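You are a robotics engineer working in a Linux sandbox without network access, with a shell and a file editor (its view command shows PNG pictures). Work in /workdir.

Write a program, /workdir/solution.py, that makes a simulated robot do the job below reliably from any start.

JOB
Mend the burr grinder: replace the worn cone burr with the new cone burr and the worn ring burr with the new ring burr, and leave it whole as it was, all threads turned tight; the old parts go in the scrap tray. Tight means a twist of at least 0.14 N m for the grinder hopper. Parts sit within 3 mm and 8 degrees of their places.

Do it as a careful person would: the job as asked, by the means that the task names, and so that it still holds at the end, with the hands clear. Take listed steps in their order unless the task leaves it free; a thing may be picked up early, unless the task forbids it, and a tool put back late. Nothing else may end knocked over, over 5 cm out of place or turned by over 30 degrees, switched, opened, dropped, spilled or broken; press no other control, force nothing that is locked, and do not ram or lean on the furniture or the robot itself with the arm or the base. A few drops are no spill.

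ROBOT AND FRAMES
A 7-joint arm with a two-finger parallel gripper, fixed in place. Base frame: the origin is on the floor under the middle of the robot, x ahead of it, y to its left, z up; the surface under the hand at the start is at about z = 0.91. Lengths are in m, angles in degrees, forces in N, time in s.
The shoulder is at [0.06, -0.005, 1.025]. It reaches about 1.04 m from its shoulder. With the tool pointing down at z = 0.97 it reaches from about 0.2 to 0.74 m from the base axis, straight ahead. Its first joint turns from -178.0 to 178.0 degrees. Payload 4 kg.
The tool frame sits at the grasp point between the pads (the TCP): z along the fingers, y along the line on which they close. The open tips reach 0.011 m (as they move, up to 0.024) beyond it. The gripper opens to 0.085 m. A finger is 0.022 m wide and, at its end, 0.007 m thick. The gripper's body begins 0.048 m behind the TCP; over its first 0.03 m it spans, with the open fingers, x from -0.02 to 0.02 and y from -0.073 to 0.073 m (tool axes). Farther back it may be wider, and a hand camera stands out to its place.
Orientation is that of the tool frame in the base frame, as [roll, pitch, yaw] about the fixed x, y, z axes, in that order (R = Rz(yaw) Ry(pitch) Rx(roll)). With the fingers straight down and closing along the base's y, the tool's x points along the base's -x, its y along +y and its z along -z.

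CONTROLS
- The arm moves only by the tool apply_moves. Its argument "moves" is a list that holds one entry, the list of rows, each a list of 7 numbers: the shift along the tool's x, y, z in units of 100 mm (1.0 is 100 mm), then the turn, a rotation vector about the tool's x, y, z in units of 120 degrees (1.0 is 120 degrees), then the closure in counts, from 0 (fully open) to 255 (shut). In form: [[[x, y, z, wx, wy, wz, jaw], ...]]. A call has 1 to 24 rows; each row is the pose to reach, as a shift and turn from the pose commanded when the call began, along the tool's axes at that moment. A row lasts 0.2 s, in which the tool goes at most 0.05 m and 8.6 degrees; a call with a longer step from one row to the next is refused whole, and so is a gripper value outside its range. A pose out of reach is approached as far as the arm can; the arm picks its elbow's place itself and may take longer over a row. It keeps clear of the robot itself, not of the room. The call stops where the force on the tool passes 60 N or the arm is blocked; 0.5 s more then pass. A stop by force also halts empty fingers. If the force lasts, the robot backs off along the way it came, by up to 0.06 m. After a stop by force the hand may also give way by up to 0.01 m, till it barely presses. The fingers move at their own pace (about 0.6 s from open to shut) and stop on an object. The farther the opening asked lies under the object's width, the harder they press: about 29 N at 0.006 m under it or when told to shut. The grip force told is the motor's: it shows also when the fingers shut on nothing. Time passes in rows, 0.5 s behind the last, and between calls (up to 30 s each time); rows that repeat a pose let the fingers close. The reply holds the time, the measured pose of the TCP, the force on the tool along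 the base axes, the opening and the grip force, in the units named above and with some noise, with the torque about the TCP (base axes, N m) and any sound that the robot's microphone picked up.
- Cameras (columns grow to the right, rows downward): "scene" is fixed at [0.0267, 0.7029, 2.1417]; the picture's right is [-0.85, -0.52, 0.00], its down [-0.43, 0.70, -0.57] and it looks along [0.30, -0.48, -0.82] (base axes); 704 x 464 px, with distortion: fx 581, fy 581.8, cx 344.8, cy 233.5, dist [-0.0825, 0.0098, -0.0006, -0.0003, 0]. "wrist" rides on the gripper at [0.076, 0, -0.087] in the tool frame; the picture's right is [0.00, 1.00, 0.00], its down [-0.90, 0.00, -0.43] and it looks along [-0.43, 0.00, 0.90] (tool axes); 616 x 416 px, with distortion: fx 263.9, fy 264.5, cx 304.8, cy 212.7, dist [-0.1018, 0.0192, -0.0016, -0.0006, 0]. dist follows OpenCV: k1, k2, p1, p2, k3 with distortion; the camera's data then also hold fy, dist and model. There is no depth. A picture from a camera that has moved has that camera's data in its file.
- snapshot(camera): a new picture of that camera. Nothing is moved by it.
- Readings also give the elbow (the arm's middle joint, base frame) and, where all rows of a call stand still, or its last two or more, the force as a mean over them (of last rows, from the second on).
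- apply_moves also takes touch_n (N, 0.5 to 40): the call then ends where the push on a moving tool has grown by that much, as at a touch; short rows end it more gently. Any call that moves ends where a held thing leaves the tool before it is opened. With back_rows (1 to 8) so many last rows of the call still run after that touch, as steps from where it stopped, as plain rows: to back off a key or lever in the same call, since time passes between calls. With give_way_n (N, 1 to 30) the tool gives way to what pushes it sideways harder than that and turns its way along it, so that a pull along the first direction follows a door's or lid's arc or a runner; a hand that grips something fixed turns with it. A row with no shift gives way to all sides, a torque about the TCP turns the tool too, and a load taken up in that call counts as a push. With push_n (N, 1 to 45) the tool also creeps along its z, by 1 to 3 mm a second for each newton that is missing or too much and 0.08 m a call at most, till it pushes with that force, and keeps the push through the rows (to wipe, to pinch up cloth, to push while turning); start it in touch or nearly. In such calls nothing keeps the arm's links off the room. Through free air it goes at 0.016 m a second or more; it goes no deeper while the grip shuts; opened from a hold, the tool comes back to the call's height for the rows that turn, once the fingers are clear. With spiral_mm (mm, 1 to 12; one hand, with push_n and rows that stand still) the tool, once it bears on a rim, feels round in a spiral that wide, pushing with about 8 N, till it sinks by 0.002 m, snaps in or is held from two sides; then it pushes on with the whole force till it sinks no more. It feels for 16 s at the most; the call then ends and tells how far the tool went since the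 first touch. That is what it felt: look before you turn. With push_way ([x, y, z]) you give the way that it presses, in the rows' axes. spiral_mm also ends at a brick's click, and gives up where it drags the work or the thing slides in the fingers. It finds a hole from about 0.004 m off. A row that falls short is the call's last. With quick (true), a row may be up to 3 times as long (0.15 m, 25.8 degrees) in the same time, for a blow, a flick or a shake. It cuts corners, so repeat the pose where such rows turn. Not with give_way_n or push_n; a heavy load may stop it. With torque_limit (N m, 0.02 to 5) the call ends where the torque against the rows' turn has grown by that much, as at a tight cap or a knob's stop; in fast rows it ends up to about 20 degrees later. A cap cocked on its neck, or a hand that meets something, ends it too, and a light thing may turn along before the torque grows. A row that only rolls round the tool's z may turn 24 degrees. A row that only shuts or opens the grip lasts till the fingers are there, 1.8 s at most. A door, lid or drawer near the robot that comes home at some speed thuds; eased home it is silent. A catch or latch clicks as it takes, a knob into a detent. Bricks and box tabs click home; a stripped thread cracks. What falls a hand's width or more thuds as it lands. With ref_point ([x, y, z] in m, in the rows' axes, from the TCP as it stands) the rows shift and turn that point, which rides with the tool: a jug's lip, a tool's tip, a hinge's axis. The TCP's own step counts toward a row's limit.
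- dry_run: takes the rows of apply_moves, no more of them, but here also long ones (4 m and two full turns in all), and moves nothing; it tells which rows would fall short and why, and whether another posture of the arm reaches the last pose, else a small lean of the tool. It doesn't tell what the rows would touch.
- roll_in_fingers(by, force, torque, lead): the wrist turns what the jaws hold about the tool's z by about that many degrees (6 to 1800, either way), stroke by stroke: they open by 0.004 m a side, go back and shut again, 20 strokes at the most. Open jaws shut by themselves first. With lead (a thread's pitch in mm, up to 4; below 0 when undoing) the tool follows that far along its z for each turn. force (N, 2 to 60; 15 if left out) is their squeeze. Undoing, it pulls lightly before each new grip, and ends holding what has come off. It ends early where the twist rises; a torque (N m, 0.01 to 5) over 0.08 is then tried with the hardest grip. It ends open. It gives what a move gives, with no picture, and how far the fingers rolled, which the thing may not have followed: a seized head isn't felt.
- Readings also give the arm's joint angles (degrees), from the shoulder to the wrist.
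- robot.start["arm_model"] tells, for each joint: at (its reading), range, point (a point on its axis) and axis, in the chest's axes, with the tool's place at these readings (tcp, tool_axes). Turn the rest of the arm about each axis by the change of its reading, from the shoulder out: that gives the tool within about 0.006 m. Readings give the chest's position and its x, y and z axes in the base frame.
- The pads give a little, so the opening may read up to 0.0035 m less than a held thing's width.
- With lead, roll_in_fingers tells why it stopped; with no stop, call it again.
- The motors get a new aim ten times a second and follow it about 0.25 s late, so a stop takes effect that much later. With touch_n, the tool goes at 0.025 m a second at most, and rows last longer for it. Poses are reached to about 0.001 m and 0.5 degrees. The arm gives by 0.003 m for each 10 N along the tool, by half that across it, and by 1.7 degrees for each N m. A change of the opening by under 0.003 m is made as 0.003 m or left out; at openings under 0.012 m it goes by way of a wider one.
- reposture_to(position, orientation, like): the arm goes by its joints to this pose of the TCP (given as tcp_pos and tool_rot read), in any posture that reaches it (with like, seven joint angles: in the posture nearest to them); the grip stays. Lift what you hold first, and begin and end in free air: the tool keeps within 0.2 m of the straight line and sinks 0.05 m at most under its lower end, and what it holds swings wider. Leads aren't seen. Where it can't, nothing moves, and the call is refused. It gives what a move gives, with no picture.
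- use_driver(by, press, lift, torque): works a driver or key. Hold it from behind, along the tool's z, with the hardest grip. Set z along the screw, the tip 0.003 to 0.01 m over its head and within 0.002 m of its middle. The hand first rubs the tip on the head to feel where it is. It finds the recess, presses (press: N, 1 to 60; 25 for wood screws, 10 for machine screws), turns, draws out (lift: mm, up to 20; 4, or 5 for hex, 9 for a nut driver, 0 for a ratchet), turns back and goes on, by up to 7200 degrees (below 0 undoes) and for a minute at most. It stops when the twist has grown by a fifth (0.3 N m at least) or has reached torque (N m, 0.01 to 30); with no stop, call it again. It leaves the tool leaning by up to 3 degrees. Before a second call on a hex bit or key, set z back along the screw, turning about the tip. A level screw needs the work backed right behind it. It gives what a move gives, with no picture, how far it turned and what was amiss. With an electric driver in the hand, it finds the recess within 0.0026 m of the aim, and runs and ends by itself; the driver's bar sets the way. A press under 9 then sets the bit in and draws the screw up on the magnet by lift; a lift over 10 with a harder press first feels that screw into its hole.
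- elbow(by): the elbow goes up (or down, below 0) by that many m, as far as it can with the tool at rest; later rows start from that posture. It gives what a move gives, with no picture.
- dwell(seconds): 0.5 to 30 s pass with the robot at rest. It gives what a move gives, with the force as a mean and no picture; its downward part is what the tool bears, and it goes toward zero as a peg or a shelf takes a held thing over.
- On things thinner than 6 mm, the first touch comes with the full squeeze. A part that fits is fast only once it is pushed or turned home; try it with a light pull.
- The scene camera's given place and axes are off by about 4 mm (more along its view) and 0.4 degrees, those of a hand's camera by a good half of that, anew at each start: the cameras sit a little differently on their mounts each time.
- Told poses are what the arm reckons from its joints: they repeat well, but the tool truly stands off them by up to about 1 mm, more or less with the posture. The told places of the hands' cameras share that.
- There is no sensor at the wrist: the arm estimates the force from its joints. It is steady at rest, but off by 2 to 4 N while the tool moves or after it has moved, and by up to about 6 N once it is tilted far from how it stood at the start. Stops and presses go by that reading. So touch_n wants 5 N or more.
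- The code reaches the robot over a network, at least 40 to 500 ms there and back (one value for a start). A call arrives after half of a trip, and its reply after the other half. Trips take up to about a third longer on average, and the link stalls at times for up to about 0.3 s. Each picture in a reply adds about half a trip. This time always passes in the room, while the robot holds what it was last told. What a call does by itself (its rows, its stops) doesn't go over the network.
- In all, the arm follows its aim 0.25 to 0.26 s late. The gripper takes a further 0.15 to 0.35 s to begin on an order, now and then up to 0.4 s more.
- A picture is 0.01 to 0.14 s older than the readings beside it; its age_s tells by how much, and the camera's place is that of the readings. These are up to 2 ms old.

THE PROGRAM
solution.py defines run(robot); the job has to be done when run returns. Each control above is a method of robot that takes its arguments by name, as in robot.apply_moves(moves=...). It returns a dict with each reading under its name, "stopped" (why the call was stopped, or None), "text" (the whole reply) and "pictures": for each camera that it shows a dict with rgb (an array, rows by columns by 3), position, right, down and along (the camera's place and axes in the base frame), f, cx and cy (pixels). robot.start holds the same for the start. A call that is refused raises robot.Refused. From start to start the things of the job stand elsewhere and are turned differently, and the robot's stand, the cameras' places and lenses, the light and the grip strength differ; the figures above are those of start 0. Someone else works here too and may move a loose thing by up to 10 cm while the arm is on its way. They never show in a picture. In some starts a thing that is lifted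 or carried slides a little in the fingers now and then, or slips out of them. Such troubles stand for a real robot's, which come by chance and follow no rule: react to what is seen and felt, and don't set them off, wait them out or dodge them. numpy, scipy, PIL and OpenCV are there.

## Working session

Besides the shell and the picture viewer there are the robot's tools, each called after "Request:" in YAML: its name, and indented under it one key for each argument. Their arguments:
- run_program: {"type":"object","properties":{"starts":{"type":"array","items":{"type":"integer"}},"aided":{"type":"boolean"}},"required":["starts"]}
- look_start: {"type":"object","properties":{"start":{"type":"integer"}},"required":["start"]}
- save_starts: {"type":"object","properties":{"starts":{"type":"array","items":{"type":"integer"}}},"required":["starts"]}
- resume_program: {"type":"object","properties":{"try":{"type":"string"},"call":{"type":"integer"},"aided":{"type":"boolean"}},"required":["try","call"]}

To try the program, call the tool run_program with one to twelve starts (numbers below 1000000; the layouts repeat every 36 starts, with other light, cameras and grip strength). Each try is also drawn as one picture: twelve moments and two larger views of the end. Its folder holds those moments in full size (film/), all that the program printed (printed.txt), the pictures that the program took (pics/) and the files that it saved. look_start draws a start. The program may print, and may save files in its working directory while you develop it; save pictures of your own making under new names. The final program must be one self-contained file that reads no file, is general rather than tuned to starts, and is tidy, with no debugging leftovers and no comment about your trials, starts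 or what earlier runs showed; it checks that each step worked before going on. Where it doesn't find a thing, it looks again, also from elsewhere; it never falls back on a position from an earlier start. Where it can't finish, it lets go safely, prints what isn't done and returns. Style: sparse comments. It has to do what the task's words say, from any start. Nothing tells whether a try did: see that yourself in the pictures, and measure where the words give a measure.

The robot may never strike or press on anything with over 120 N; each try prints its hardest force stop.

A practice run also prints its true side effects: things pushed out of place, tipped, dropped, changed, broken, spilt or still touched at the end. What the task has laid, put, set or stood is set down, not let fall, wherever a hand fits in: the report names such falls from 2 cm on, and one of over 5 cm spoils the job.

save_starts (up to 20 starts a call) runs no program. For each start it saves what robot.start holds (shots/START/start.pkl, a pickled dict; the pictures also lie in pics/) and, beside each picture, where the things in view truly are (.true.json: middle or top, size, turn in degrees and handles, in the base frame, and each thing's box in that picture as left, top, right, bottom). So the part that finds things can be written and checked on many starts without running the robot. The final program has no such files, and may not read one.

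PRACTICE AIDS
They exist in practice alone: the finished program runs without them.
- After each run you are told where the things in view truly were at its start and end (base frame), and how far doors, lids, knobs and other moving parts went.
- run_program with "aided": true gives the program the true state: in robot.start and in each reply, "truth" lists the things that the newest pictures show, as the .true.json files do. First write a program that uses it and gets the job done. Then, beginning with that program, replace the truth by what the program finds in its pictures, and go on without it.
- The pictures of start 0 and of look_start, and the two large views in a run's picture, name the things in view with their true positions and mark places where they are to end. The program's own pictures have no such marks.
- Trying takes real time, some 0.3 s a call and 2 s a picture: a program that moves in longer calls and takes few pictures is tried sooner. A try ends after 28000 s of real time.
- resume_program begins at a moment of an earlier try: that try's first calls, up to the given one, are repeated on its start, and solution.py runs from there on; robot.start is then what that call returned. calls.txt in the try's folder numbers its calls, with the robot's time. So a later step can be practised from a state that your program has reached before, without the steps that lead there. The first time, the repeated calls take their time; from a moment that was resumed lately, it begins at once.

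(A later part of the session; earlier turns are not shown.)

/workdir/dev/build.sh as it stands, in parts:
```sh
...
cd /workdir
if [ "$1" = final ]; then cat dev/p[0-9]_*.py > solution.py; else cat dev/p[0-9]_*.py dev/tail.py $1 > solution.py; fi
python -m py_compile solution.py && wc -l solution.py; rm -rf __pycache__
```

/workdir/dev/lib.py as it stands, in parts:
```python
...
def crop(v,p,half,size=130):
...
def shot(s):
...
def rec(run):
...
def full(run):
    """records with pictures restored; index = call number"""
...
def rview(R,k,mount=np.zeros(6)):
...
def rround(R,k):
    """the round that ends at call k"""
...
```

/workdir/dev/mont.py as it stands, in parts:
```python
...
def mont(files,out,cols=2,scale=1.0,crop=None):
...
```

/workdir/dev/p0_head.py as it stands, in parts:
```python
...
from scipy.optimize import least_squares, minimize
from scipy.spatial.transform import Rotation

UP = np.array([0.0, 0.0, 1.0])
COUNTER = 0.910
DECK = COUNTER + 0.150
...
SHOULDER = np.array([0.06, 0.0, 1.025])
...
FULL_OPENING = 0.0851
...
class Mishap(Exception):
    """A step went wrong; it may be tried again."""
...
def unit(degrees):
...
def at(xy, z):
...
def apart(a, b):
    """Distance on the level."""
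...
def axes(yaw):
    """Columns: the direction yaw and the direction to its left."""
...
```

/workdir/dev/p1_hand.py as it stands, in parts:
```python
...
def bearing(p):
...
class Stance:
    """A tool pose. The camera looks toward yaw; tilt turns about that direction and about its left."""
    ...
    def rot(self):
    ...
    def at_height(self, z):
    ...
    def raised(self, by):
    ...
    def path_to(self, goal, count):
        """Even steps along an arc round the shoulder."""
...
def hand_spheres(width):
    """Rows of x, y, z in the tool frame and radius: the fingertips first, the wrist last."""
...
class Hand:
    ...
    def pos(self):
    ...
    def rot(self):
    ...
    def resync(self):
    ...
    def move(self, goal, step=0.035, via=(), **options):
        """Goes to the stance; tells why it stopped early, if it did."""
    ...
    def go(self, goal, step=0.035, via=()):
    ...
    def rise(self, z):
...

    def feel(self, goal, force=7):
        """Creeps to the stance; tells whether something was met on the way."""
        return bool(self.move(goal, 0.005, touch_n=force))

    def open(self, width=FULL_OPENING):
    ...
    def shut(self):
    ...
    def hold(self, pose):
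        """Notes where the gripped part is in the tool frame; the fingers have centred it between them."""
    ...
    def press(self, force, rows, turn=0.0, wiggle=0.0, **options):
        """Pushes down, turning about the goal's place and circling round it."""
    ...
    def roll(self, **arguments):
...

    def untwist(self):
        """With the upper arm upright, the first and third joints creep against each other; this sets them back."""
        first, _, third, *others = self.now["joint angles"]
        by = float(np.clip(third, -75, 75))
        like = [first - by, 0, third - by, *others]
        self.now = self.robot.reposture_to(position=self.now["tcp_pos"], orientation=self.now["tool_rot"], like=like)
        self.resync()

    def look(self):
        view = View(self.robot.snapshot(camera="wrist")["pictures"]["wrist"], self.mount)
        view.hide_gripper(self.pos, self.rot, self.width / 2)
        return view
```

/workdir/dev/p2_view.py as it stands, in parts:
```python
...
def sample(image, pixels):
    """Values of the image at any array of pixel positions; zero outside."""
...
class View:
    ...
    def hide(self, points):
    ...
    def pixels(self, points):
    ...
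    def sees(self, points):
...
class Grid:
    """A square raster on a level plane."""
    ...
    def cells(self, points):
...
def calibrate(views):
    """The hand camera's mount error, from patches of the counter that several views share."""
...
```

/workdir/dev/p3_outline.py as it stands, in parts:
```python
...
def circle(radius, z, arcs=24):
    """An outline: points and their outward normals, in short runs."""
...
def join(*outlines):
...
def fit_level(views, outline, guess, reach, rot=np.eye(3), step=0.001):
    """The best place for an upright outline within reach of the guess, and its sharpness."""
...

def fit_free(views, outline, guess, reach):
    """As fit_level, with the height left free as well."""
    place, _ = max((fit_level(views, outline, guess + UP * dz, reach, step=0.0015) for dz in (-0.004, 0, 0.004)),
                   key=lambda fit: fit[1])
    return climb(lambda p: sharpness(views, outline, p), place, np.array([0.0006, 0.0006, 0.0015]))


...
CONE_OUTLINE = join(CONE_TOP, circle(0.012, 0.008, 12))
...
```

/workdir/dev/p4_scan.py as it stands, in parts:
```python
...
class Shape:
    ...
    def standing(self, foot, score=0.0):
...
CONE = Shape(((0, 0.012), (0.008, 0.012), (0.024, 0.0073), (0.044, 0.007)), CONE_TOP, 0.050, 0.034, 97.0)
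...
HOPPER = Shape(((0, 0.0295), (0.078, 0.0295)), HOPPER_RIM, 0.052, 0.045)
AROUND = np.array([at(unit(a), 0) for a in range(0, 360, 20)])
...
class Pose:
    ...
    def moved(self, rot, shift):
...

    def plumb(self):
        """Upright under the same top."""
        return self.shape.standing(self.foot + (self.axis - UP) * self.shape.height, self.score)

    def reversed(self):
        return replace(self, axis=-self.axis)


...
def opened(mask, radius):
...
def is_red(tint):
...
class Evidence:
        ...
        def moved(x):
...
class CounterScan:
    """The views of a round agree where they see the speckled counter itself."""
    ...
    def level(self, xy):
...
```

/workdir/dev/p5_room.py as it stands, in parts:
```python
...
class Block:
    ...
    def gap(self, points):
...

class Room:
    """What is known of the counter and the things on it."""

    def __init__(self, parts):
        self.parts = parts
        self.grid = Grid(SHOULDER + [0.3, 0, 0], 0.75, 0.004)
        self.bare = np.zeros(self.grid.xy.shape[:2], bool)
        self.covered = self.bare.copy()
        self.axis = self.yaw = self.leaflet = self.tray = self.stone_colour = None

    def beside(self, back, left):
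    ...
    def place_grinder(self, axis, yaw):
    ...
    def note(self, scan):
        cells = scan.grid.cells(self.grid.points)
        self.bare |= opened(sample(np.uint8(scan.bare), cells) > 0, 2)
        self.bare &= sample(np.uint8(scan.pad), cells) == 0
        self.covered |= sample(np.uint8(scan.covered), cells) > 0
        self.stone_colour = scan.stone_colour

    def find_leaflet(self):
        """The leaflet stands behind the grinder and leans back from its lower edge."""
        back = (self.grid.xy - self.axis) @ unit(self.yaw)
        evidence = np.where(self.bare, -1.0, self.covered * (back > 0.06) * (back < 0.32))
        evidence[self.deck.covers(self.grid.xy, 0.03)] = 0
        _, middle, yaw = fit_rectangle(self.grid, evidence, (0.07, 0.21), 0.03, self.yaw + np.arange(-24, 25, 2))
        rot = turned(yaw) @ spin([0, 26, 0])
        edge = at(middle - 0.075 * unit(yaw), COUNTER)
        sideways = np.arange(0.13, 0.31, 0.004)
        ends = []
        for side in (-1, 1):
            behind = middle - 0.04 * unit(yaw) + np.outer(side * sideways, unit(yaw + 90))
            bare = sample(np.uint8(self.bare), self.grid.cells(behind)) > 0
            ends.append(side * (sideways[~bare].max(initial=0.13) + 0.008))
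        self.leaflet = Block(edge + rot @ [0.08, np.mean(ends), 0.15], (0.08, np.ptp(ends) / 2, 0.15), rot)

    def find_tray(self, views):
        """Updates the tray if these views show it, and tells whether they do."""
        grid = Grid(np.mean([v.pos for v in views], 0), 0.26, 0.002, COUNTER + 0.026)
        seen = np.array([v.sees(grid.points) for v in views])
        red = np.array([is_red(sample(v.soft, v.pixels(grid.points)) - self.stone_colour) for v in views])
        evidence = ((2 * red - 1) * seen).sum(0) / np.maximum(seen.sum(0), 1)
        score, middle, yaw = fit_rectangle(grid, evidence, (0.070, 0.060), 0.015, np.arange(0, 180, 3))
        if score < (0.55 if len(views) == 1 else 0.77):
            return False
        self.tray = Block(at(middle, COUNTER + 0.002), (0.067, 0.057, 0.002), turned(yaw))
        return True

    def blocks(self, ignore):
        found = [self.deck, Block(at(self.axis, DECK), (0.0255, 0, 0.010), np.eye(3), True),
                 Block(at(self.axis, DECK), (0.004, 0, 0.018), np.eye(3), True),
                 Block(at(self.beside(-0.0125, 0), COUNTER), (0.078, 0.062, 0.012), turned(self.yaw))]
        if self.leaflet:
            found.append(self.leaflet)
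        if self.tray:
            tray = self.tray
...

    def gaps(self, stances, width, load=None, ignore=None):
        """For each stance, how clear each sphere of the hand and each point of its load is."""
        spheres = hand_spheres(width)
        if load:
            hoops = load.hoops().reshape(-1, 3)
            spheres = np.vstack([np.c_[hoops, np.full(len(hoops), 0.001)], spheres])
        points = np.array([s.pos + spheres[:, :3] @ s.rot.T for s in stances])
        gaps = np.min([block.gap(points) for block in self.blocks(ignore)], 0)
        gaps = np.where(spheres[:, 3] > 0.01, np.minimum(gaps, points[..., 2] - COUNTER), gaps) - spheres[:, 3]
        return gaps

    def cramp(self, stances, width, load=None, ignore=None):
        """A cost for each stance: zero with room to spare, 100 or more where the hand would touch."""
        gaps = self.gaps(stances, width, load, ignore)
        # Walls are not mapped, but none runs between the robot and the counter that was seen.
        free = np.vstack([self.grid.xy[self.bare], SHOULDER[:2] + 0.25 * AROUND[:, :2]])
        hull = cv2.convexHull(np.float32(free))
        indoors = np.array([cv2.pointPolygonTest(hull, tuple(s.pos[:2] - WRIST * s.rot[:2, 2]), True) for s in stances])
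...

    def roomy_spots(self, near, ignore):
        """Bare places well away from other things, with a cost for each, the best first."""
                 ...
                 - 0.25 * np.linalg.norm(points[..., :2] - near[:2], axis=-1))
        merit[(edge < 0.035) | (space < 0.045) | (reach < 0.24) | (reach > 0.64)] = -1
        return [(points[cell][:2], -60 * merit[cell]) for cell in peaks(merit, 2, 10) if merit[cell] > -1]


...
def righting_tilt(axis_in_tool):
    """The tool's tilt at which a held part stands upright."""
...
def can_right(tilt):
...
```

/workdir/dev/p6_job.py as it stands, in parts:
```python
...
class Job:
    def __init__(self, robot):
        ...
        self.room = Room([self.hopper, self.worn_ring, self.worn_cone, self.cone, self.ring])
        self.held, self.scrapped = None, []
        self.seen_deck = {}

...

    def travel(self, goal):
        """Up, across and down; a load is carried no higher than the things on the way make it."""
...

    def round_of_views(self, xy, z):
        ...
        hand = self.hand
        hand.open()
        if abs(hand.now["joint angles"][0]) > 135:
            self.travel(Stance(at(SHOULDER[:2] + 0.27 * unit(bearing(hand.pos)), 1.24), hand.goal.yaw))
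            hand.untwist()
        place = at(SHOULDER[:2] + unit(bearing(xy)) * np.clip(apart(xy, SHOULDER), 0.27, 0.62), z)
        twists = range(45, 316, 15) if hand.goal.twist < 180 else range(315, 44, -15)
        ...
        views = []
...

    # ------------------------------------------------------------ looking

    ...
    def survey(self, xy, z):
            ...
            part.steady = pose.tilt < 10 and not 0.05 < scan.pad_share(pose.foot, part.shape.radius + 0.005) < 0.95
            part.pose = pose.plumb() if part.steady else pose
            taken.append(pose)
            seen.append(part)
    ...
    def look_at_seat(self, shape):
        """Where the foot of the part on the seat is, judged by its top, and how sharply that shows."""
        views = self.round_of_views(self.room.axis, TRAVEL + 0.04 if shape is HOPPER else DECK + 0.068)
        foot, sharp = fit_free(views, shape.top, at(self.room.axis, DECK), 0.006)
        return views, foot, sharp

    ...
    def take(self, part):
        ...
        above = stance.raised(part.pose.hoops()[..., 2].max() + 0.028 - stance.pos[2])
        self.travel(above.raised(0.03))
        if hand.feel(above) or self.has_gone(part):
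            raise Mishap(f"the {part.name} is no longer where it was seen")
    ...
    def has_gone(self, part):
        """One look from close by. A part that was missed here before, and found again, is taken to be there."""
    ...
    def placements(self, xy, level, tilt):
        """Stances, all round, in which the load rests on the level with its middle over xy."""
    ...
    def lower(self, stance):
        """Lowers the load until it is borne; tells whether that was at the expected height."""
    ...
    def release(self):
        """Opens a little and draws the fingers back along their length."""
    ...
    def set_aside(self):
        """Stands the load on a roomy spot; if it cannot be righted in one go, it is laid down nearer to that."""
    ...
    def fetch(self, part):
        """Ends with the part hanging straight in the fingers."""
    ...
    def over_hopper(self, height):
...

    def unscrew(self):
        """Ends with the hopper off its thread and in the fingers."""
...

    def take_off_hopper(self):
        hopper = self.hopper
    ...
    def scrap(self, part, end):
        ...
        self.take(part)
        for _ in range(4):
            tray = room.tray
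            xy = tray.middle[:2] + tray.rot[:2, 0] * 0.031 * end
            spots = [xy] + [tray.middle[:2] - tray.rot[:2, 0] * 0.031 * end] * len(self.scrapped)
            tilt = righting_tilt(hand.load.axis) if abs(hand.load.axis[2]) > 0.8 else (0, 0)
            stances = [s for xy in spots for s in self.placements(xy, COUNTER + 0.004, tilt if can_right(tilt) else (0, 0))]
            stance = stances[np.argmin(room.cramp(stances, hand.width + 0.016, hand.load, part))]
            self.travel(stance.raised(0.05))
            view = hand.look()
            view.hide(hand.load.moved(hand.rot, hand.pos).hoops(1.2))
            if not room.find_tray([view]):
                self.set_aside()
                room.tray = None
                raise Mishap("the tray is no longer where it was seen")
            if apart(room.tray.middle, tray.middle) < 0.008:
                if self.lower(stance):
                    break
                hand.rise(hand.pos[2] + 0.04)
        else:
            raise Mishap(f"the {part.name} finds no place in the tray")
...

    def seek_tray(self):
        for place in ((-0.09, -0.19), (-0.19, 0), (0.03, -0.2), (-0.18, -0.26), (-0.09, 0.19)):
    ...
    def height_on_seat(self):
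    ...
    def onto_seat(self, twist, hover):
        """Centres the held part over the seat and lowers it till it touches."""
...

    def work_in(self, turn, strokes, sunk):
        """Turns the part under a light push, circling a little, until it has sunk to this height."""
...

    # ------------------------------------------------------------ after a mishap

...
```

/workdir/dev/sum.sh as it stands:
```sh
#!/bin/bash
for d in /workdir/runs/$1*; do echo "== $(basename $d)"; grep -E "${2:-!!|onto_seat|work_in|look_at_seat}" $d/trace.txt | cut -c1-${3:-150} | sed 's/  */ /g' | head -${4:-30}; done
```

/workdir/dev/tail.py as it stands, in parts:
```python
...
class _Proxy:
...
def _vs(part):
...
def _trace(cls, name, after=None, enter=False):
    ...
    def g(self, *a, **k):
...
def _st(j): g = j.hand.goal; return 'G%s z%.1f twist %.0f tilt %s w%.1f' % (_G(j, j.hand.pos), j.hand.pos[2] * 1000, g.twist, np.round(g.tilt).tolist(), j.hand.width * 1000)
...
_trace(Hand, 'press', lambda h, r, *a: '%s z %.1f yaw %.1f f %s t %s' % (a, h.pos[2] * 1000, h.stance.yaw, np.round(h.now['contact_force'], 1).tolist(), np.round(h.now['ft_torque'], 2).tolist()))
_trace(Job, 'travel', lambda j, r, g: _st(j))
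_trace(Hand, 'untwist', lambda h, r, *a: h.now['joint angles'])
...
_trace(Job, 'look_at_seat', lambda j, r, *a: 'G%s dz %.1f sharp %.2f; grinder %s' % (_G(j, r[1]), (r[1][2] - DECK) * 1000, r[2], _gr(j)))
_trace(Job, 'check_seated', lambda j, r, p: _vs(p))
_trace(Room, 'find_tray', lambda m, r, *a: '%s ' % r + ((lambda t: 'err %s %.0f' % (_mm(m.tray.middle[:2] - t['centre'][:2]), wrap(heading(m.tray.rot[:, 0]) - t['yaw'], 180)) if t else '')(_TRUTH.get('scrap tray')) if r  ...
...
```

```bash
cd /workdir && cat > /tmp/a.py <<'E'
exec(open('dev/lib.py').read())
o=[]
for s in range(36):
    d,t=shot(s); g=t.get('burr grinder')
    if not g: o.append('%d ?'%s); continue
    ax=np.array(g['centre'][:2])+0.0125*unit(g['yaw']+90); A=axes(g['yaw']+90); p=np.array(d['pictures']['scene']['position'])
    o.append('%d yaw %d cam %s z%.2f sh %s'%(s,g['yaw']+90,(p[:2]-ax)@A,p[2],(SHOULDER[:2]-ax)@A))
for k in range(0,36,2): print(' | '.join(o[k:k+2]))
E
python /tmp/a.py; dev/sum.sh 018 look_at_seat 70 | tr '\n' ' ' | sed 's/== /\n/g; s/[0-9]* [0-9.]* look_at_seat://g; s/; gr[a-z]*[^G]*//g'
```

```text
0 yaw 0 cam [-0.47  0.65] z2.14 sh [-0.44 -0.05] | 1 yaw 0 cam [-0.4   0.51] z1.73 sh [-0.39 -0.  ]
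2 yaw 0 cam [-0.53  0.61] z1.69 sh [-0.39 -0.1 ] | 3 yaw 0 cam [-0.36  0.62] z1.79 sh [-0.49 -0.1 ]
4 yaw 0 cam [-0.4  0.6] z1.55 sh [-0.39 -0.05] | 5 yaw 0 cam [-0.36  0.54] z1.74 sh [-0.54 -0.05]
6 yaw 45 cam [-0.65  0.55] z1.73 sh [-0.51 -0.14] | 7 yaw 0 cam [-0.59  0.49] z1.74 sh [-0.39 -0.1 ]
8 yaw -45 cam [ 0.06 -0.25] z1.71 sh [-0.41 -0.01] | 9 yaw -45 cam [-0.45  0.16] z2.00 sh [-0.41  0.09]
10 yaw 0 cam [-0.27  0.74] z1.34 sh [-0.49 -0.1 ] | 11 yaw -45 cam [-0.44  0.01] z2.01 sh [-0.46  0.04]
12 yaw 0 cam [-0.57  0.66] z2.07 sh [-0.49  0.05] | 13 yaw 0 cam [-0.34  0.54] z1.81 sh [-0.44 -0.  ]
14 yaw 0 cam [-0.5   0.45] z1.73 sh [-0.39 -0.1 ] | 15 yaw 45 cam [-0.52  0.54] z1.67 sh [-0.51  0.01]
16 yaw 0 cam [-0.66  0.46] z1.62 sh [-0.39 -0.1 ] | 17 yaw 0 cam [-0.36  0.41] z1.85 sh [-0.44 -0.  ]
18 yaw 0 cam [-0.62  0.69] z2.10 sh [-0.39 -0.05] | 19 yaw 0 cam [-0.34  0.83] z1.39 sh [-0.39 -0.  ]
20 yaw 0 cam [-0.34  0.55] z1.74 sh [-0.54 -0.1 ] | 21 yaw 0 cam [-0.54 -0.14] z2.34 sh [-0.44  0.05]
22 yaw 0 cam [-0.57  0.91] z1.84 sh [-0.39 -0.1 ] | 23 yaw 0 cam [-0.27  0.73] z1.60 sh [-0.39  0.05]
24 yaw 0 cam [-0.56  0.73] z2.07 sh [-0.44 -0.1 ] | 25 yaw 0 cam [-0.62  0.8 ] z1.90 sh [-0.39 -0.05]
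26 yaw 0 cam [-0.44  0.67] z1.60 sh [-0.49 -0.05] | 27 yaw 0 cam [-0.63  0.74] z2.05 sh [-0.39 -0.1 ]
28 yaw 0 cam [-0.77  1.29] z2.00 sh [-0.39 -0.  ] | 29 yaw -1 cam [-0.65  0.68] z1.98 sh [-0.39 -0.11]
30 yaw 0 cam [-0.67  0.48] z1.64 sh [-0.39 -0.05] | 31 yaw 0 cam [-0.6   0.66] z2.05 sh [-0.39 -0.05]
32 yaw -45 cam [-0.29  0.47] z1.86 sh [-0.51 -0.06] | 33 yaw 0 cam [-0.32  0.54] z1.83 sh [-0.44 -0.  ]
34 yaw 0 cam [-0.45  0.51] z1.87 sh [-0.44  0.05] | 35 yaw -45 cam [-0.83  0.86] z1.63 sh [-0.51  0.04]

018_start10   G[-0.3, 0.5] dz 1.8 sharp 0.78G[0.1, -0.1] dz 0.3 sharp 0.49G[0.4, -0.5] dz 1.7 sharp 0.68G[0.2, -0.0] dz 2.3 sharp 0.74G[-0.1, -0.4] dz -2.1 sharp 0.80G[-0.6, 1.2] dz -2.9 sharp 0.44G[0.5, 0.9] dz -4.0 sharp 0.57G[0.0, 0.1] dz -1.8 sharp 0.72G[-0.2, 0.0] dz 0.2 sharp 0.82G[0.2, 0.7] dz -1.2 sharp 0.46G[-0.0, -0.2] dz 0.1 sharp 0.66G[0.1, 0.2] dz 0.5 sharp 0.74G[-0.0, 0.2] dz 3.5 sharp 0.80G[-0.1, 0.0] dz -1.0 sharp 0.81G[0.2, 0.1] dz -2.8 sharp 0.45G[0.1, -0.5] dz -1.0 sharp 0.64G[0.0, 0.3] dz -0.5 sharp 0.73G[0.1, -0.0] dz 0.3 sharp 0.80G[0.2, 0.1] dz -0.3 sharp 0.46G[-3.2, 1.3] dz 3.8 sharp 0.49G[-0.0, 0.4] dz 1.5 sharp 0.59G[0.1, 0.0] dz 0.6 sharp 0.69G[-0.1, -0.0] dz 0.9 sharp 0.82G[0.1, -0.1] dz 0.9 sharp 0.82G[-0.1, 0.2] dz -0.1 sharp 0.53G[-0.2, 0.1] dz 1.5 sharp 0.70G[-0.0, 0.2] dz 1.6 sharp 0.77
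```

```bash
cd /workdir && cat > /tmp/b.py <<'E'
exec(open('dev/lib.py').read())
ims=[]
for run in ('018_start7','018_start4','018_start8','018_start6','018_start5','018_start10'):
    R=full(run); tr=open(rec(run)[0]+'/trace.txt').read().split('\n'); room=Room([])
    tt={t['name']:t for x in R[:40] for t in x[2].get('truth') or [] if 'size' in t}; g=tt['burr grinder']
    room.place_grinder(np.array(g['centre'][:2])+0.0125*unit(g['yaw']+90),g['yaw']+90)
    for k in [int(l[:4]) for l in tr if 'survey:' in l or 'find_grinder:' in l][:3]: room.note(CounterScan(rround(R,k)))
    G=(room.grid.xy[room.bare]-room.axis)@axes(room.yaw); print(run,G.min(0),G.max(0))
    P=Grid([0,0],0.55,0.004); b=sample(np.uint8(room.bare)*255,room.grid.cells(room.axis+P.xy@axes(room.yaw).T)); b=np.dstack([b]*3)
    cv2.circle(b,tuple(np.int32(P.cells((SHOULDER[:2]-room.axis)@axes(room.yaw)))),4,(0,0,255),-1)
    ims.append(np.ascontiguousarray(b.transpose(1,0,2)[::-1,::-1]))
mont(ims,'v/a.png',3,1)
E
python /tmp/b.py
```

```text
018_start7 [-0.28 -0.41] [0.25 0.47]
018_start4 [-0.28 -0.41] [0.26 0.47]
018_start8 [-0.28 -0.41] [0.29 0.52]
018_start6 [-0.28 -0.41] [0.2  0.53]
018_start5 [-0.28 -0.41] [0.27 0.42]
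018_start10 [-0.28 -0.41] [0.25 0.47]
```

View /workdir/v/a.png

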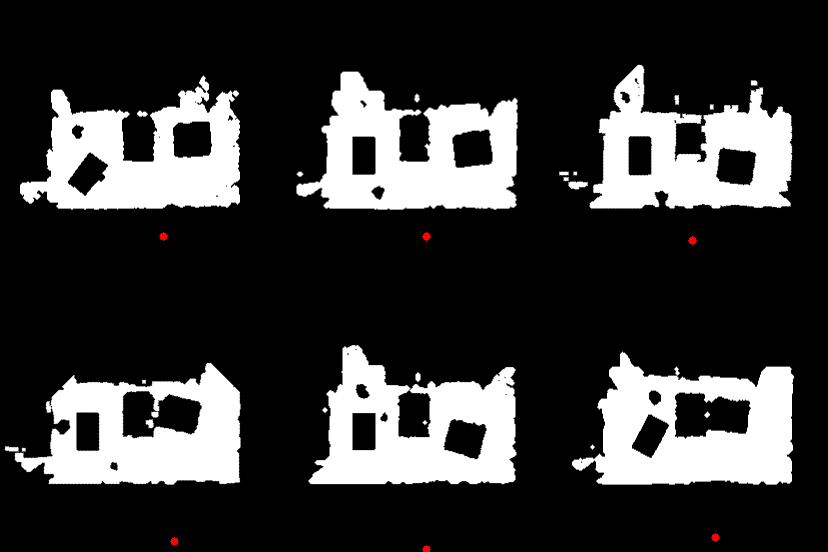

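```bash
cd /workdir && cat > /tmp/a.py <<'E'
exec(open('dev/lib.py').read())
ims=[]
for run in ('018_start5','018_start8','018_start2','018_start6','018_start10','018_start11'):
    R=full(run)
    for k,(n,kw,r) in enumerate(R):
        if n=='snapshot' and kw['camera']=='wrist' and 0.03<r['hand']['grip_width']<0.045 and r['hand']['finger_force']<5 and r['hand']['tcp_pos'][2]<1.0:
            ks=[i for i in range(k) if R[i][0]=='snapshot'][-4:]; m=calibrate([rview(R,i) for i in ks]); v=rview(R,k,m); t=v.truth['new cone burr']; foot=np.array(t['centre'])-UP*0.022
            f,s=fit_level([v],CONE_OUTLINE,foot,0.008); f2,s2=fit_level([v],CONE_OUTLINE,foot,0.002); print(run,k,(f-foot)*1000,round(s,2),(f2-foot)*1000,round(s2,2),t['tilt'])
            w=v.rgb.copy()
            for p in v.pixels(foot+CONE_OUTLINE[0][:,0]): cv2.circle(v.rgb,tuple(np.int32(p)),0,(255,0,0),-1)
            ims.append(crop(v,foot+UP*0.022,0.035,200))
mont(ims,'v/a.png',4,1)
E
python /tmp/a.py
```

```text
018_start5 104 [-0.66  2.26  0.  ] 0.39 [-0.66  2.26  0.  ] 0.39 0
018_start8 129 [-8. -8.  0.] 0.0 [-2. -2.  0.] 0.0 0
018_start8 157 [6.84 4.52 0.  ] 0.49 [-1.86  0.52  0.  ] 0.46 0
018_start2 108 [-0.18  0.71  0.  ] 0.54 [-0.18  0.71  0.  ] 0.54 0
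018_start6 104 [0.54 0.91 0.  ] 0.52 [0.54 0.91 0.  ] 0.52 0
018_start10 107 [ 0.41 -0.3   0.  ] 0.59 [ 0.41 -0.3   0.  ] 0.59 0
018_start11 196 [-0.14 -2.03  0.  ] 0.51 [-0.14 -2.03  0.  ] 0.51 0
```

View /workdir/v/a.png

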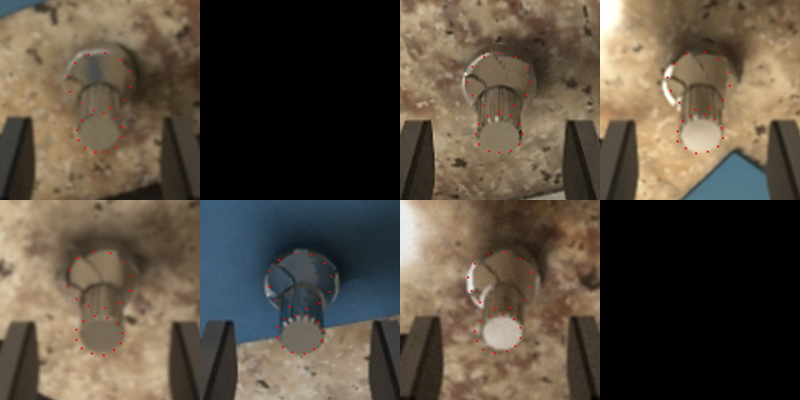

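```bash
cd /workdir && python - <<'E'
p='dev/p0_head.py'; s=open(p).read()
s=s.replace("from scipy.spatial.transform","from scipy.spatial import ConvexHull\nfrom scipy.spatial.transform")
open(p,'w').write(s)

p='dev/p1_hand.py'; s=open(p).read()
a=s.index('    def untwist('); b=s.index('    def look(self)')
s=s[:a]+'''    def untwist(self):
        """Near the base the first and third joints creep against each other; this sets them back."""
        self.rise(1.23)
        self.go(Stance(at(SHOULDER[:2] + 0.29 * unit(bearing(self.pos)), 1.23), self.goal.yaw))
        self.now = self.robot.elbow(by=0.2)
        for _ in range(3):
            first, _, third, *others = self.now["joint angles"]
            by = float(np.clip(third, -75, 75))
            if abs(by) > 30:
                self.now = self.robot.reposture_to(position=self.now["tcp_pos"], orientation=self.now["tool_rot"],
                                                   like=[first - by, 0, third - by, *others])
        self.resync()

'''+s[b:]
open(p,'w').write(s)

p='dev/p3_outline.py'; s=open(p).read()
s=s.replace('''def fit_free(views, outline, guess, reach):
    """As fit_level, with the height left free as well."""
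    place, _ = max((fit_level(views, outline, guess + UP * dz, reach, step=0.0015) for dz in (-0.004, 0, 0.004)),
''','''def fit_free(views, outline, guess, reach, heights=(-0.004, 0, 0.004)):
    """As fit_level, with the height left free as well."""
    place, _ = max((fit_level(views, outline, guess + UP * dz, reach, step=0.0015) for dz in heights),
''')
open(p,'w').write(s)

p='dev/p4_scan.py'; s=open(p).read()
a=s.index('    def plumb('); b=s.index('    def reversed(')
s=s[:a]+'''    def plumb(self, level):
        """Upright on that level, under the same top."""
        return self.shape.standing(at(self.foot + self.axis * self.shape.height, level), self.score)

'''+s[b:]
open(p,'w').write(s)

p='dev/p5_room.py'; s=open(p).read()
s=s.replace("self.leaflet = self.tray = self.stone_colour = None","self.leaflet = self.tray = self.walls = self.stone_colour = None")
s=s.replace('''        self.stone_colour = scan.stone_colour
''','''        self.stone_colour = scan.stone_colour
        # No wall runs through the counter that was seen, just in front of it, behind the grinder or by the robot.
        counter = self.grid.xy[opened(self.bare, 2)]
        self.walls = ConvexHull(np.vstack([counter, counter - 0.12 * unit(self.yaw), self.beside(0.18, 0),
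                                           SHOULDER[:2] + 0.22 * AROUND[:, :2]])).equations

    def indoors(self, points):
        """The distance to the nearest place where a wall could be."""
        return -(points[..., :2] @ self.walls[:, :2].T + self.walls[:, 2]).max(-1)

    def inward(self, xy):
        """The nearest place at which the hand can turn right round."""
        xy = xy[:2]
        for _ in range(12):
            excess = self.walls[:, :2] @ xy + self.walls[:, 2] + 0.118
            xy = xy - self.walls[excess.argmax(), :2] * max(excess.max(), 0)
        return xy
''')
a=s.index('    def gaps('); b=s.index('    def roomy_spots(')
s=s[:a]+'''    def gaps(self, stances, width, load=None, ignore=None):
        """For each stance, how clear of all things each sphere of the hand and each point of its load is."""
        points, radii = occupied(stances, width, load)
        gaps = np.min([block.gap(points) for block in self.blocks(ignore)], 0)
        return np.where(radii > 0.01, np.minimum(gaps, points[..., 2] - COUNTER), gaps) - radii

    def wall_gaps(self, stances, width):
        points, radii = occupied(stances, width)
        return (self.indoors(points) - radii).min(1)

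    def cramp(self, stances, width, load=None, ignore=None):
        """A cost for each stance: zero with room to spare, 100 or more where the hand would touch."""
        gaps = self.gaps(stances, width, load, ignore)
        return ((np.maximum(0, 1 - gaps / 0.025) ** 2).sum(1) + 100 * (gaps.min(1) < -0.0005)
                + 1000 * np.maximum(0, 0.015 - self.wall_gaps(stances, width)))

'''+s[b:]
s=s.replace('''class Room:''','''def occupied(stances, width, load=None):
    """The middles, at each stance, and the radii of spheres that fill the hand and its load."""
    spheres = hand_spheres(width)
    if load:
        hoops = load.hoops().reshape(-1, 3)
        spheres = np.vstack([np.c_[hoops, np.full(len(hoops), 0.001)], spheres])
    return np.array([s.pos + spheres[:, :3] @ s.rot.T for s in stances]), spheres[:, 3]


class Room:''')
s=s.replace("(reach < 0.24) | (reach > 0.64)] = -1","(self.indoors(points) < 0.11) | (reach < 0.24) | (reach > 0.64)] = -1")
s=s.replace('''        if score < (0.55 if len(views) == 1 else 0.77):''','''        if score < 0.77:''')
s=s.replace('''    def blocks(''','''    def tray_under(self, view, xy):
        floor = at(xy, COUNTER + 0.004) + np.vstack([AROUND * radius for radius in (0.008, 0.016, 0.022)])
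        floor = floor[view.sees(floor)]
        return len(floor) < 5 or is_red(sample(view.soft, view.pixels(floor)) - self.stone_colour).mean() > 0.35

    def blocks(''')
open(p,'w').write(s)

p='dev/p6_job.py'; s=open(p).read()
a=s.index('    def travel('); b=s.index('    # ------------------------------------------------------------ looking')
s=s[:a]+'''    def cross(self, goal, creep=False):
        """Up and across to over the stance; a load is carried no higher than the things on the way make it."""
        hand, start = self.hand, self.hand.goal
        count = int(max(apart(start.pos, goal.pos) / 0.03, abs(goal.yaw - start.yaw) / 7.5)) + 1
        way = [start] + start.path_to(goal, 3 * count)
        lowest = min(start.pos[2] + 0.025, goal.pos[2]) if hand.load else max(start.pos[2], goal.pos[2])
        heights, unclear = np.full(len(way), lowest), np.arange(len(way))
        while len(unclear) and heights.max() < 1.25:
            stances = [way[k].at_height(heights[k]) for k in unclear]
            clear = self.room.gaps(stances, hand.width, hand.load, self.held if hand.load else None).min(1) > 0.011
            if hand.load:
                clear &= [hand.load.moved(s.rot, s.pos).bottom > COUNTER + 0.05 for s in stances]
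            unclear = unclear[~clear]
            heights[unclear] += 0.01
        heights[[0, -1]] = np.maximum(heights[[0, -1]], [start.pos[2], goal.pos[2]])
        via = [way[k].at_height(min(heights[:k + 4].max(), heights[max(k - 3, 0):].max()))
               for k in range(0, len(way), 3)]
        if via[0].pos[2] > start.pos[2] + 0.001:
            hand.go(via[0], 0.025)
        if not creep:
            hand.go(via[-1], via=via[1:-1])
        elif hand.feel(via[-1], 12, via[1:-1]):
            raise Mishap("the hand met something on its way")

    def travel(self, goal):
        """Near a possible wall the hand turns where it has room and creeps the rest; it also creeps when low."""
        hand, room = self.hand, self.room
        if room.wall_gaps(hand.goal.path_to(goal, 20), hand.width).min() < 0.008:
            for stance in (hand.goal, goal):
                place = at(room.inward(stance.pos), stance.pos[2])
                self.cross(Stance(place, bearing(place) + stance.twist))
        self.cross(goal, creep=room.wall_gaps([goal], hand.width)[0] < 0.008)
        if hand.goal.pos[2] > max(goal.pos[2], 1.04) + 0.001:
            hand.go(goal.at_height(max(goal.pos[2], 1.04)), 0.025)
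        if hand.goal.pos[2] > goal.pos[2] + 0.001 and hand.feel(goal):
            raise Mishap("the hand met something on its way down")

    def round_of_views(self, xy, z):
        """Four pictures, a quarter turn apart; they also calibrate the camera."""
        hand, room = self.hand, self.room
        mapped = room.walls is not None
        hand.open()
        if abs(hand.now["joint angles"][0]) > 135:
            hand.untwist()
        xy = SHOULDER[:2] + unit(bearing(xy)) * np.clip(apart(xy, SHOULDER), 0.27, 0.62)
        place = at(room.inward(xy) if mapped else xy, z)
        twists = range(45, 316, 15) if hand.goal.twist < 180 else range(315, 44, -15)
        stances = [Stance(place, bearing(place) + twist) for twist in twists]
        if mapped:
            while room.gaps(stances, FULL_OPENING).min() < 0.012 and stances[0].pos[2] < 1.24:
                stances = [s.raised(0.01) for s in stances]
            self.travel(stances[0])
        views = []
        for stance in stances[::6]:
            if views or not mapped:
                hand.go(stance)
            views.append(hand.look())
        hand.mount = calibrate(views)
        return views

'''+s[b:]
s=s.replace('''        hand.open()
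        hand.rise(high)
''','''        hand.open()
        if abs(hand.now["joint angles"][2]) > 56:
            hand.untwist()
        hand.rise(high)
''')
s=s.replace('''            part.pose = pose.plumb() if part.steady else pose
''','''            on_level = part.steady and room.tray_or_deck(pose.middle) is None
            part.pose = pose.plumb(scan.level(pose.foot) if on_level else pose.foot[2]) if part.steady else pose
''') if False else s
s=s.replace('''            part.pose = pose.plumb() if part.steady else pose
''','''            level = scan.level(pose.foot) if pose.foot[2] < DECK - 0.02 else pose.foot[2]
            part.pose = pose.plumb(level) if part.steady else pose
''')
s=s.replace('''        foot, sharp = fit_free(views, shape.top, at(self.room.axis, DECK), 0.006)
''','''        foot, sharp = fit_free(views, shape.top, at(self.room.axis, DECK), 0.004, np.arange(-0.004, 0.02, 0.004))
''')
s=s.replace('''        self.travel(above.raised(0.03))
        if hand.feel(above) or self.has_gone(part):''','''        self.travel(above)
        if self.has_gone(part):''')

a=s.index('    def unscrew('); b=s.index('    def take_off_hopper(')
s=s[:a]+'''    def lifts_off(self):
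        """Tries the hopper with a light pull."""
        hand = self.hand
        if abs(hand.shut() - HOPPER.width) > 0.005:
            raise Mishap("the hopper is not between the fingers")
        return not hand.feel(hand.goal.raised(0.012), 6)

    def unscrew(self):
        """Ends with the hopper off its thread and in the fingers."""
        hand, told = self.hand, ""
        turned_by = 0 if self.hopper.fitted else 720
        for _ in range(8):
            self.over_hopper(0.006 * min(turned_by / 540, 1))
            if told or turned_by >= 720:
                if self.lifts_off():
                    break
                self.over_hopper(0.006 * min(turned_by / 540, 1))
            told = hand.roll(by=-240, lead=-4, force=25)
            turned_by += abs(hand.now["fingers rolled"])
            if "come off" in told:
                break
        else:
            raise Mishap("the hopper does not come off")
        self.hold(self.hopper, HOPPER.standing(hand.pos - UP * HOPPER.grip_height))

'''+s[b:]

a=s.index('        for _ in range(4):\n            tray = room.tray'); b=s.index('    def seek_tray(')
s=s[:a]+'''        tray = room.tray
        ends = [end] + [-end] * len(self.scrapped)
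        tilt = righting_tilt(hand.load.axis) if abs(hand.load.axis[2]) > 0.8 else (0, 0)
        stances = [stance for side in ends for stance in self.placements(
            tray.middle[:2] + tray.rot[:2, 0] * 0.031 * side, COUNTER + 0.004, tilt if can_right(tilt) else (0, 0))]
        stance = stances[np.argmin(room.cramp(stances, hand.width + 0.016, hand.load, part))]
        self.travel(stance.raised(0.05))
        view, load = hand.look(), hand.load.moved(hand.rot, hand.pos)
        view.hide(load.hoops(1.2))
        if not (room.tray_under(view, load.middle) and self.lower(stance)):
            hand.rise(stance.pos[2] + 0.05)
            self.set_aside()
            room.tray = None
            raise Mishap("the tray is no longer where it was seen")
        self.release()
        self.scrapped.append(part)

'''+s[b:]

a=s.index('    def work_in('); b=s.index('    # ------------------------------------------------------------ after a mishap')
s=s[:a]+'''    def work_in(self, strokes, sunk):
        """Turns the part under a light push, circling a little, until it has sunk that low or turns no more."""
        for _ in range(strokes):
            if self.height_on_seat() < sunk or self.hand.press(5, 8, -12, 0.0007, torque_limit=0.3):
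                break
        self.hand.press(8, 10)

    def sits(self, part, allowance):
        """Lets go and looks whether the part is in its place."""
        hand = self.hand
        if hand.load:
            self.release()
        hand.open()
        hand.rise(max(hand.goal.pos[2], DECK + part.shape.height + 0.024))
        _, foot, sharp = self.look_at_seat(part.shape)
        part.fitted = (sharp > (0.33 if part.shape is CONE else 0.45) and apart(foot, self.room.axis) < 0.003
                       and foot[2] - self.seen_deck[part.shape] < allowance)
        self.room.place_grinder(self.room.axis, self.room.yaw)
        return part.fitted

    def fit_cone(self):
        hand = self.hand
        self.fetch(self.cone)
        self.onto_seat(270, 0.026)
        self.work_in(6, 0.009)
        if self.height_on_seat() > 0.009:
            hand.press(8, 3, spiral_mm=4)
            hand.goal = replace(hand.goal, pos=hand.pos)
            self.work_in(6, 0.009)
        if self.height_on_seat() > 0.009:
            raise Mishap("the new cone burr does not find its shaft")
        # The hexagon has play: turn against one side of it, then back to the middle.
        hand.press(5, 10, -28)
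        hand.press(5, 5, 11)
        if not self.sits(self.cone, 0.008):
            raise Mishap("the new cone burr does not sit on its shaft")

    def fit_ring(self):
        self.fetch(self.ring)
        self.onto_seat(290, 0.018)
        self.work_in(17, self.height_on_seat() - 0.003)
        if self.height_on_seat() > 0.0075:
            raise Mishap("the new ring burr does not find its slots")
        if not self.sits(self.ring, 0.0055):
            raise Mishap("the new ring burr does not sit in its slots")

    def fit_hopper(self):
        hand, hopper = self.hand, self.hopper
        if self.on_thread:
            self.unscrew()
            self.on_thread = False
            self.set_aside()
        self.fetch(hopper)
        self.onto_seat(180, 0.032)
        if self.height_on_seat() > 0.011:
            hand.press(8, 3, spiral_mm=4)
        if self.height_on_seat() > 0.011:
            raise Mishap("the hopper does not find its thread")
        hopper.pose, self.on_thread = HOPPER.standing(at(self.room.axis, DECK)), True
        for k in range(5):
            if k:
                self.over_hopper(0.0)
            if "torque asked" in hand.roll(by=240, lead=4, torque=0.3, force=25):
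                if self.sits(hopper, 0.004):
                    return
                break
        raise Mishap("the hopper does not come tight")

'''+s[b:]
s=s.replace("        self.held, self.scrapped = None, []\n","        self.held, self.scrapped, self.on_thread = None, [], False\n")
open(p,'w').write(s)
p='dev/p1_hand.py'; s=open(p).read()
s=s.replace('''    def feel(self, goal, force=7):''','''    def feel(self, goal, force=7, via=()):''').replace("self.move(goal, 0.005, touch_n=force)","self.move(goal, 0.005, via, touch_n=force)")
open(p,'w').write(s)
p='dev/tail.py'; s=open(p).read()
s=s.replace("_trace(Job, 'check_seated', lambda j, r, p: _vs(p))","_trace(Job, 'sits', lambda j, r, p, a: '%s %s' % (r, _vs(p)))\n_trace(Job, 'lifts_off', lambda j, r: r)\n_trace(Room, 'tray_under', lambda j, r, *a: r)")
s=s.replace("_trace(Job, 'travel', lambda j, r, g: _st(j))","_trace(Job, 'cross', lambda j, r, g: _st(j) + ' wall %.0f j1 %.0f j3 %.0f' % (j.room.wall_gaps([g], j.hand.width)[0] * 1000, *j.hand.now['joint angles'][0:3:2]))")
open(p,'w').write(s)
E
dev/build.sh; grep -n "for _ in range(12)" dev/p1_hand.py
```

```text
1625 solution.py
145:        for _ in range(12):
```

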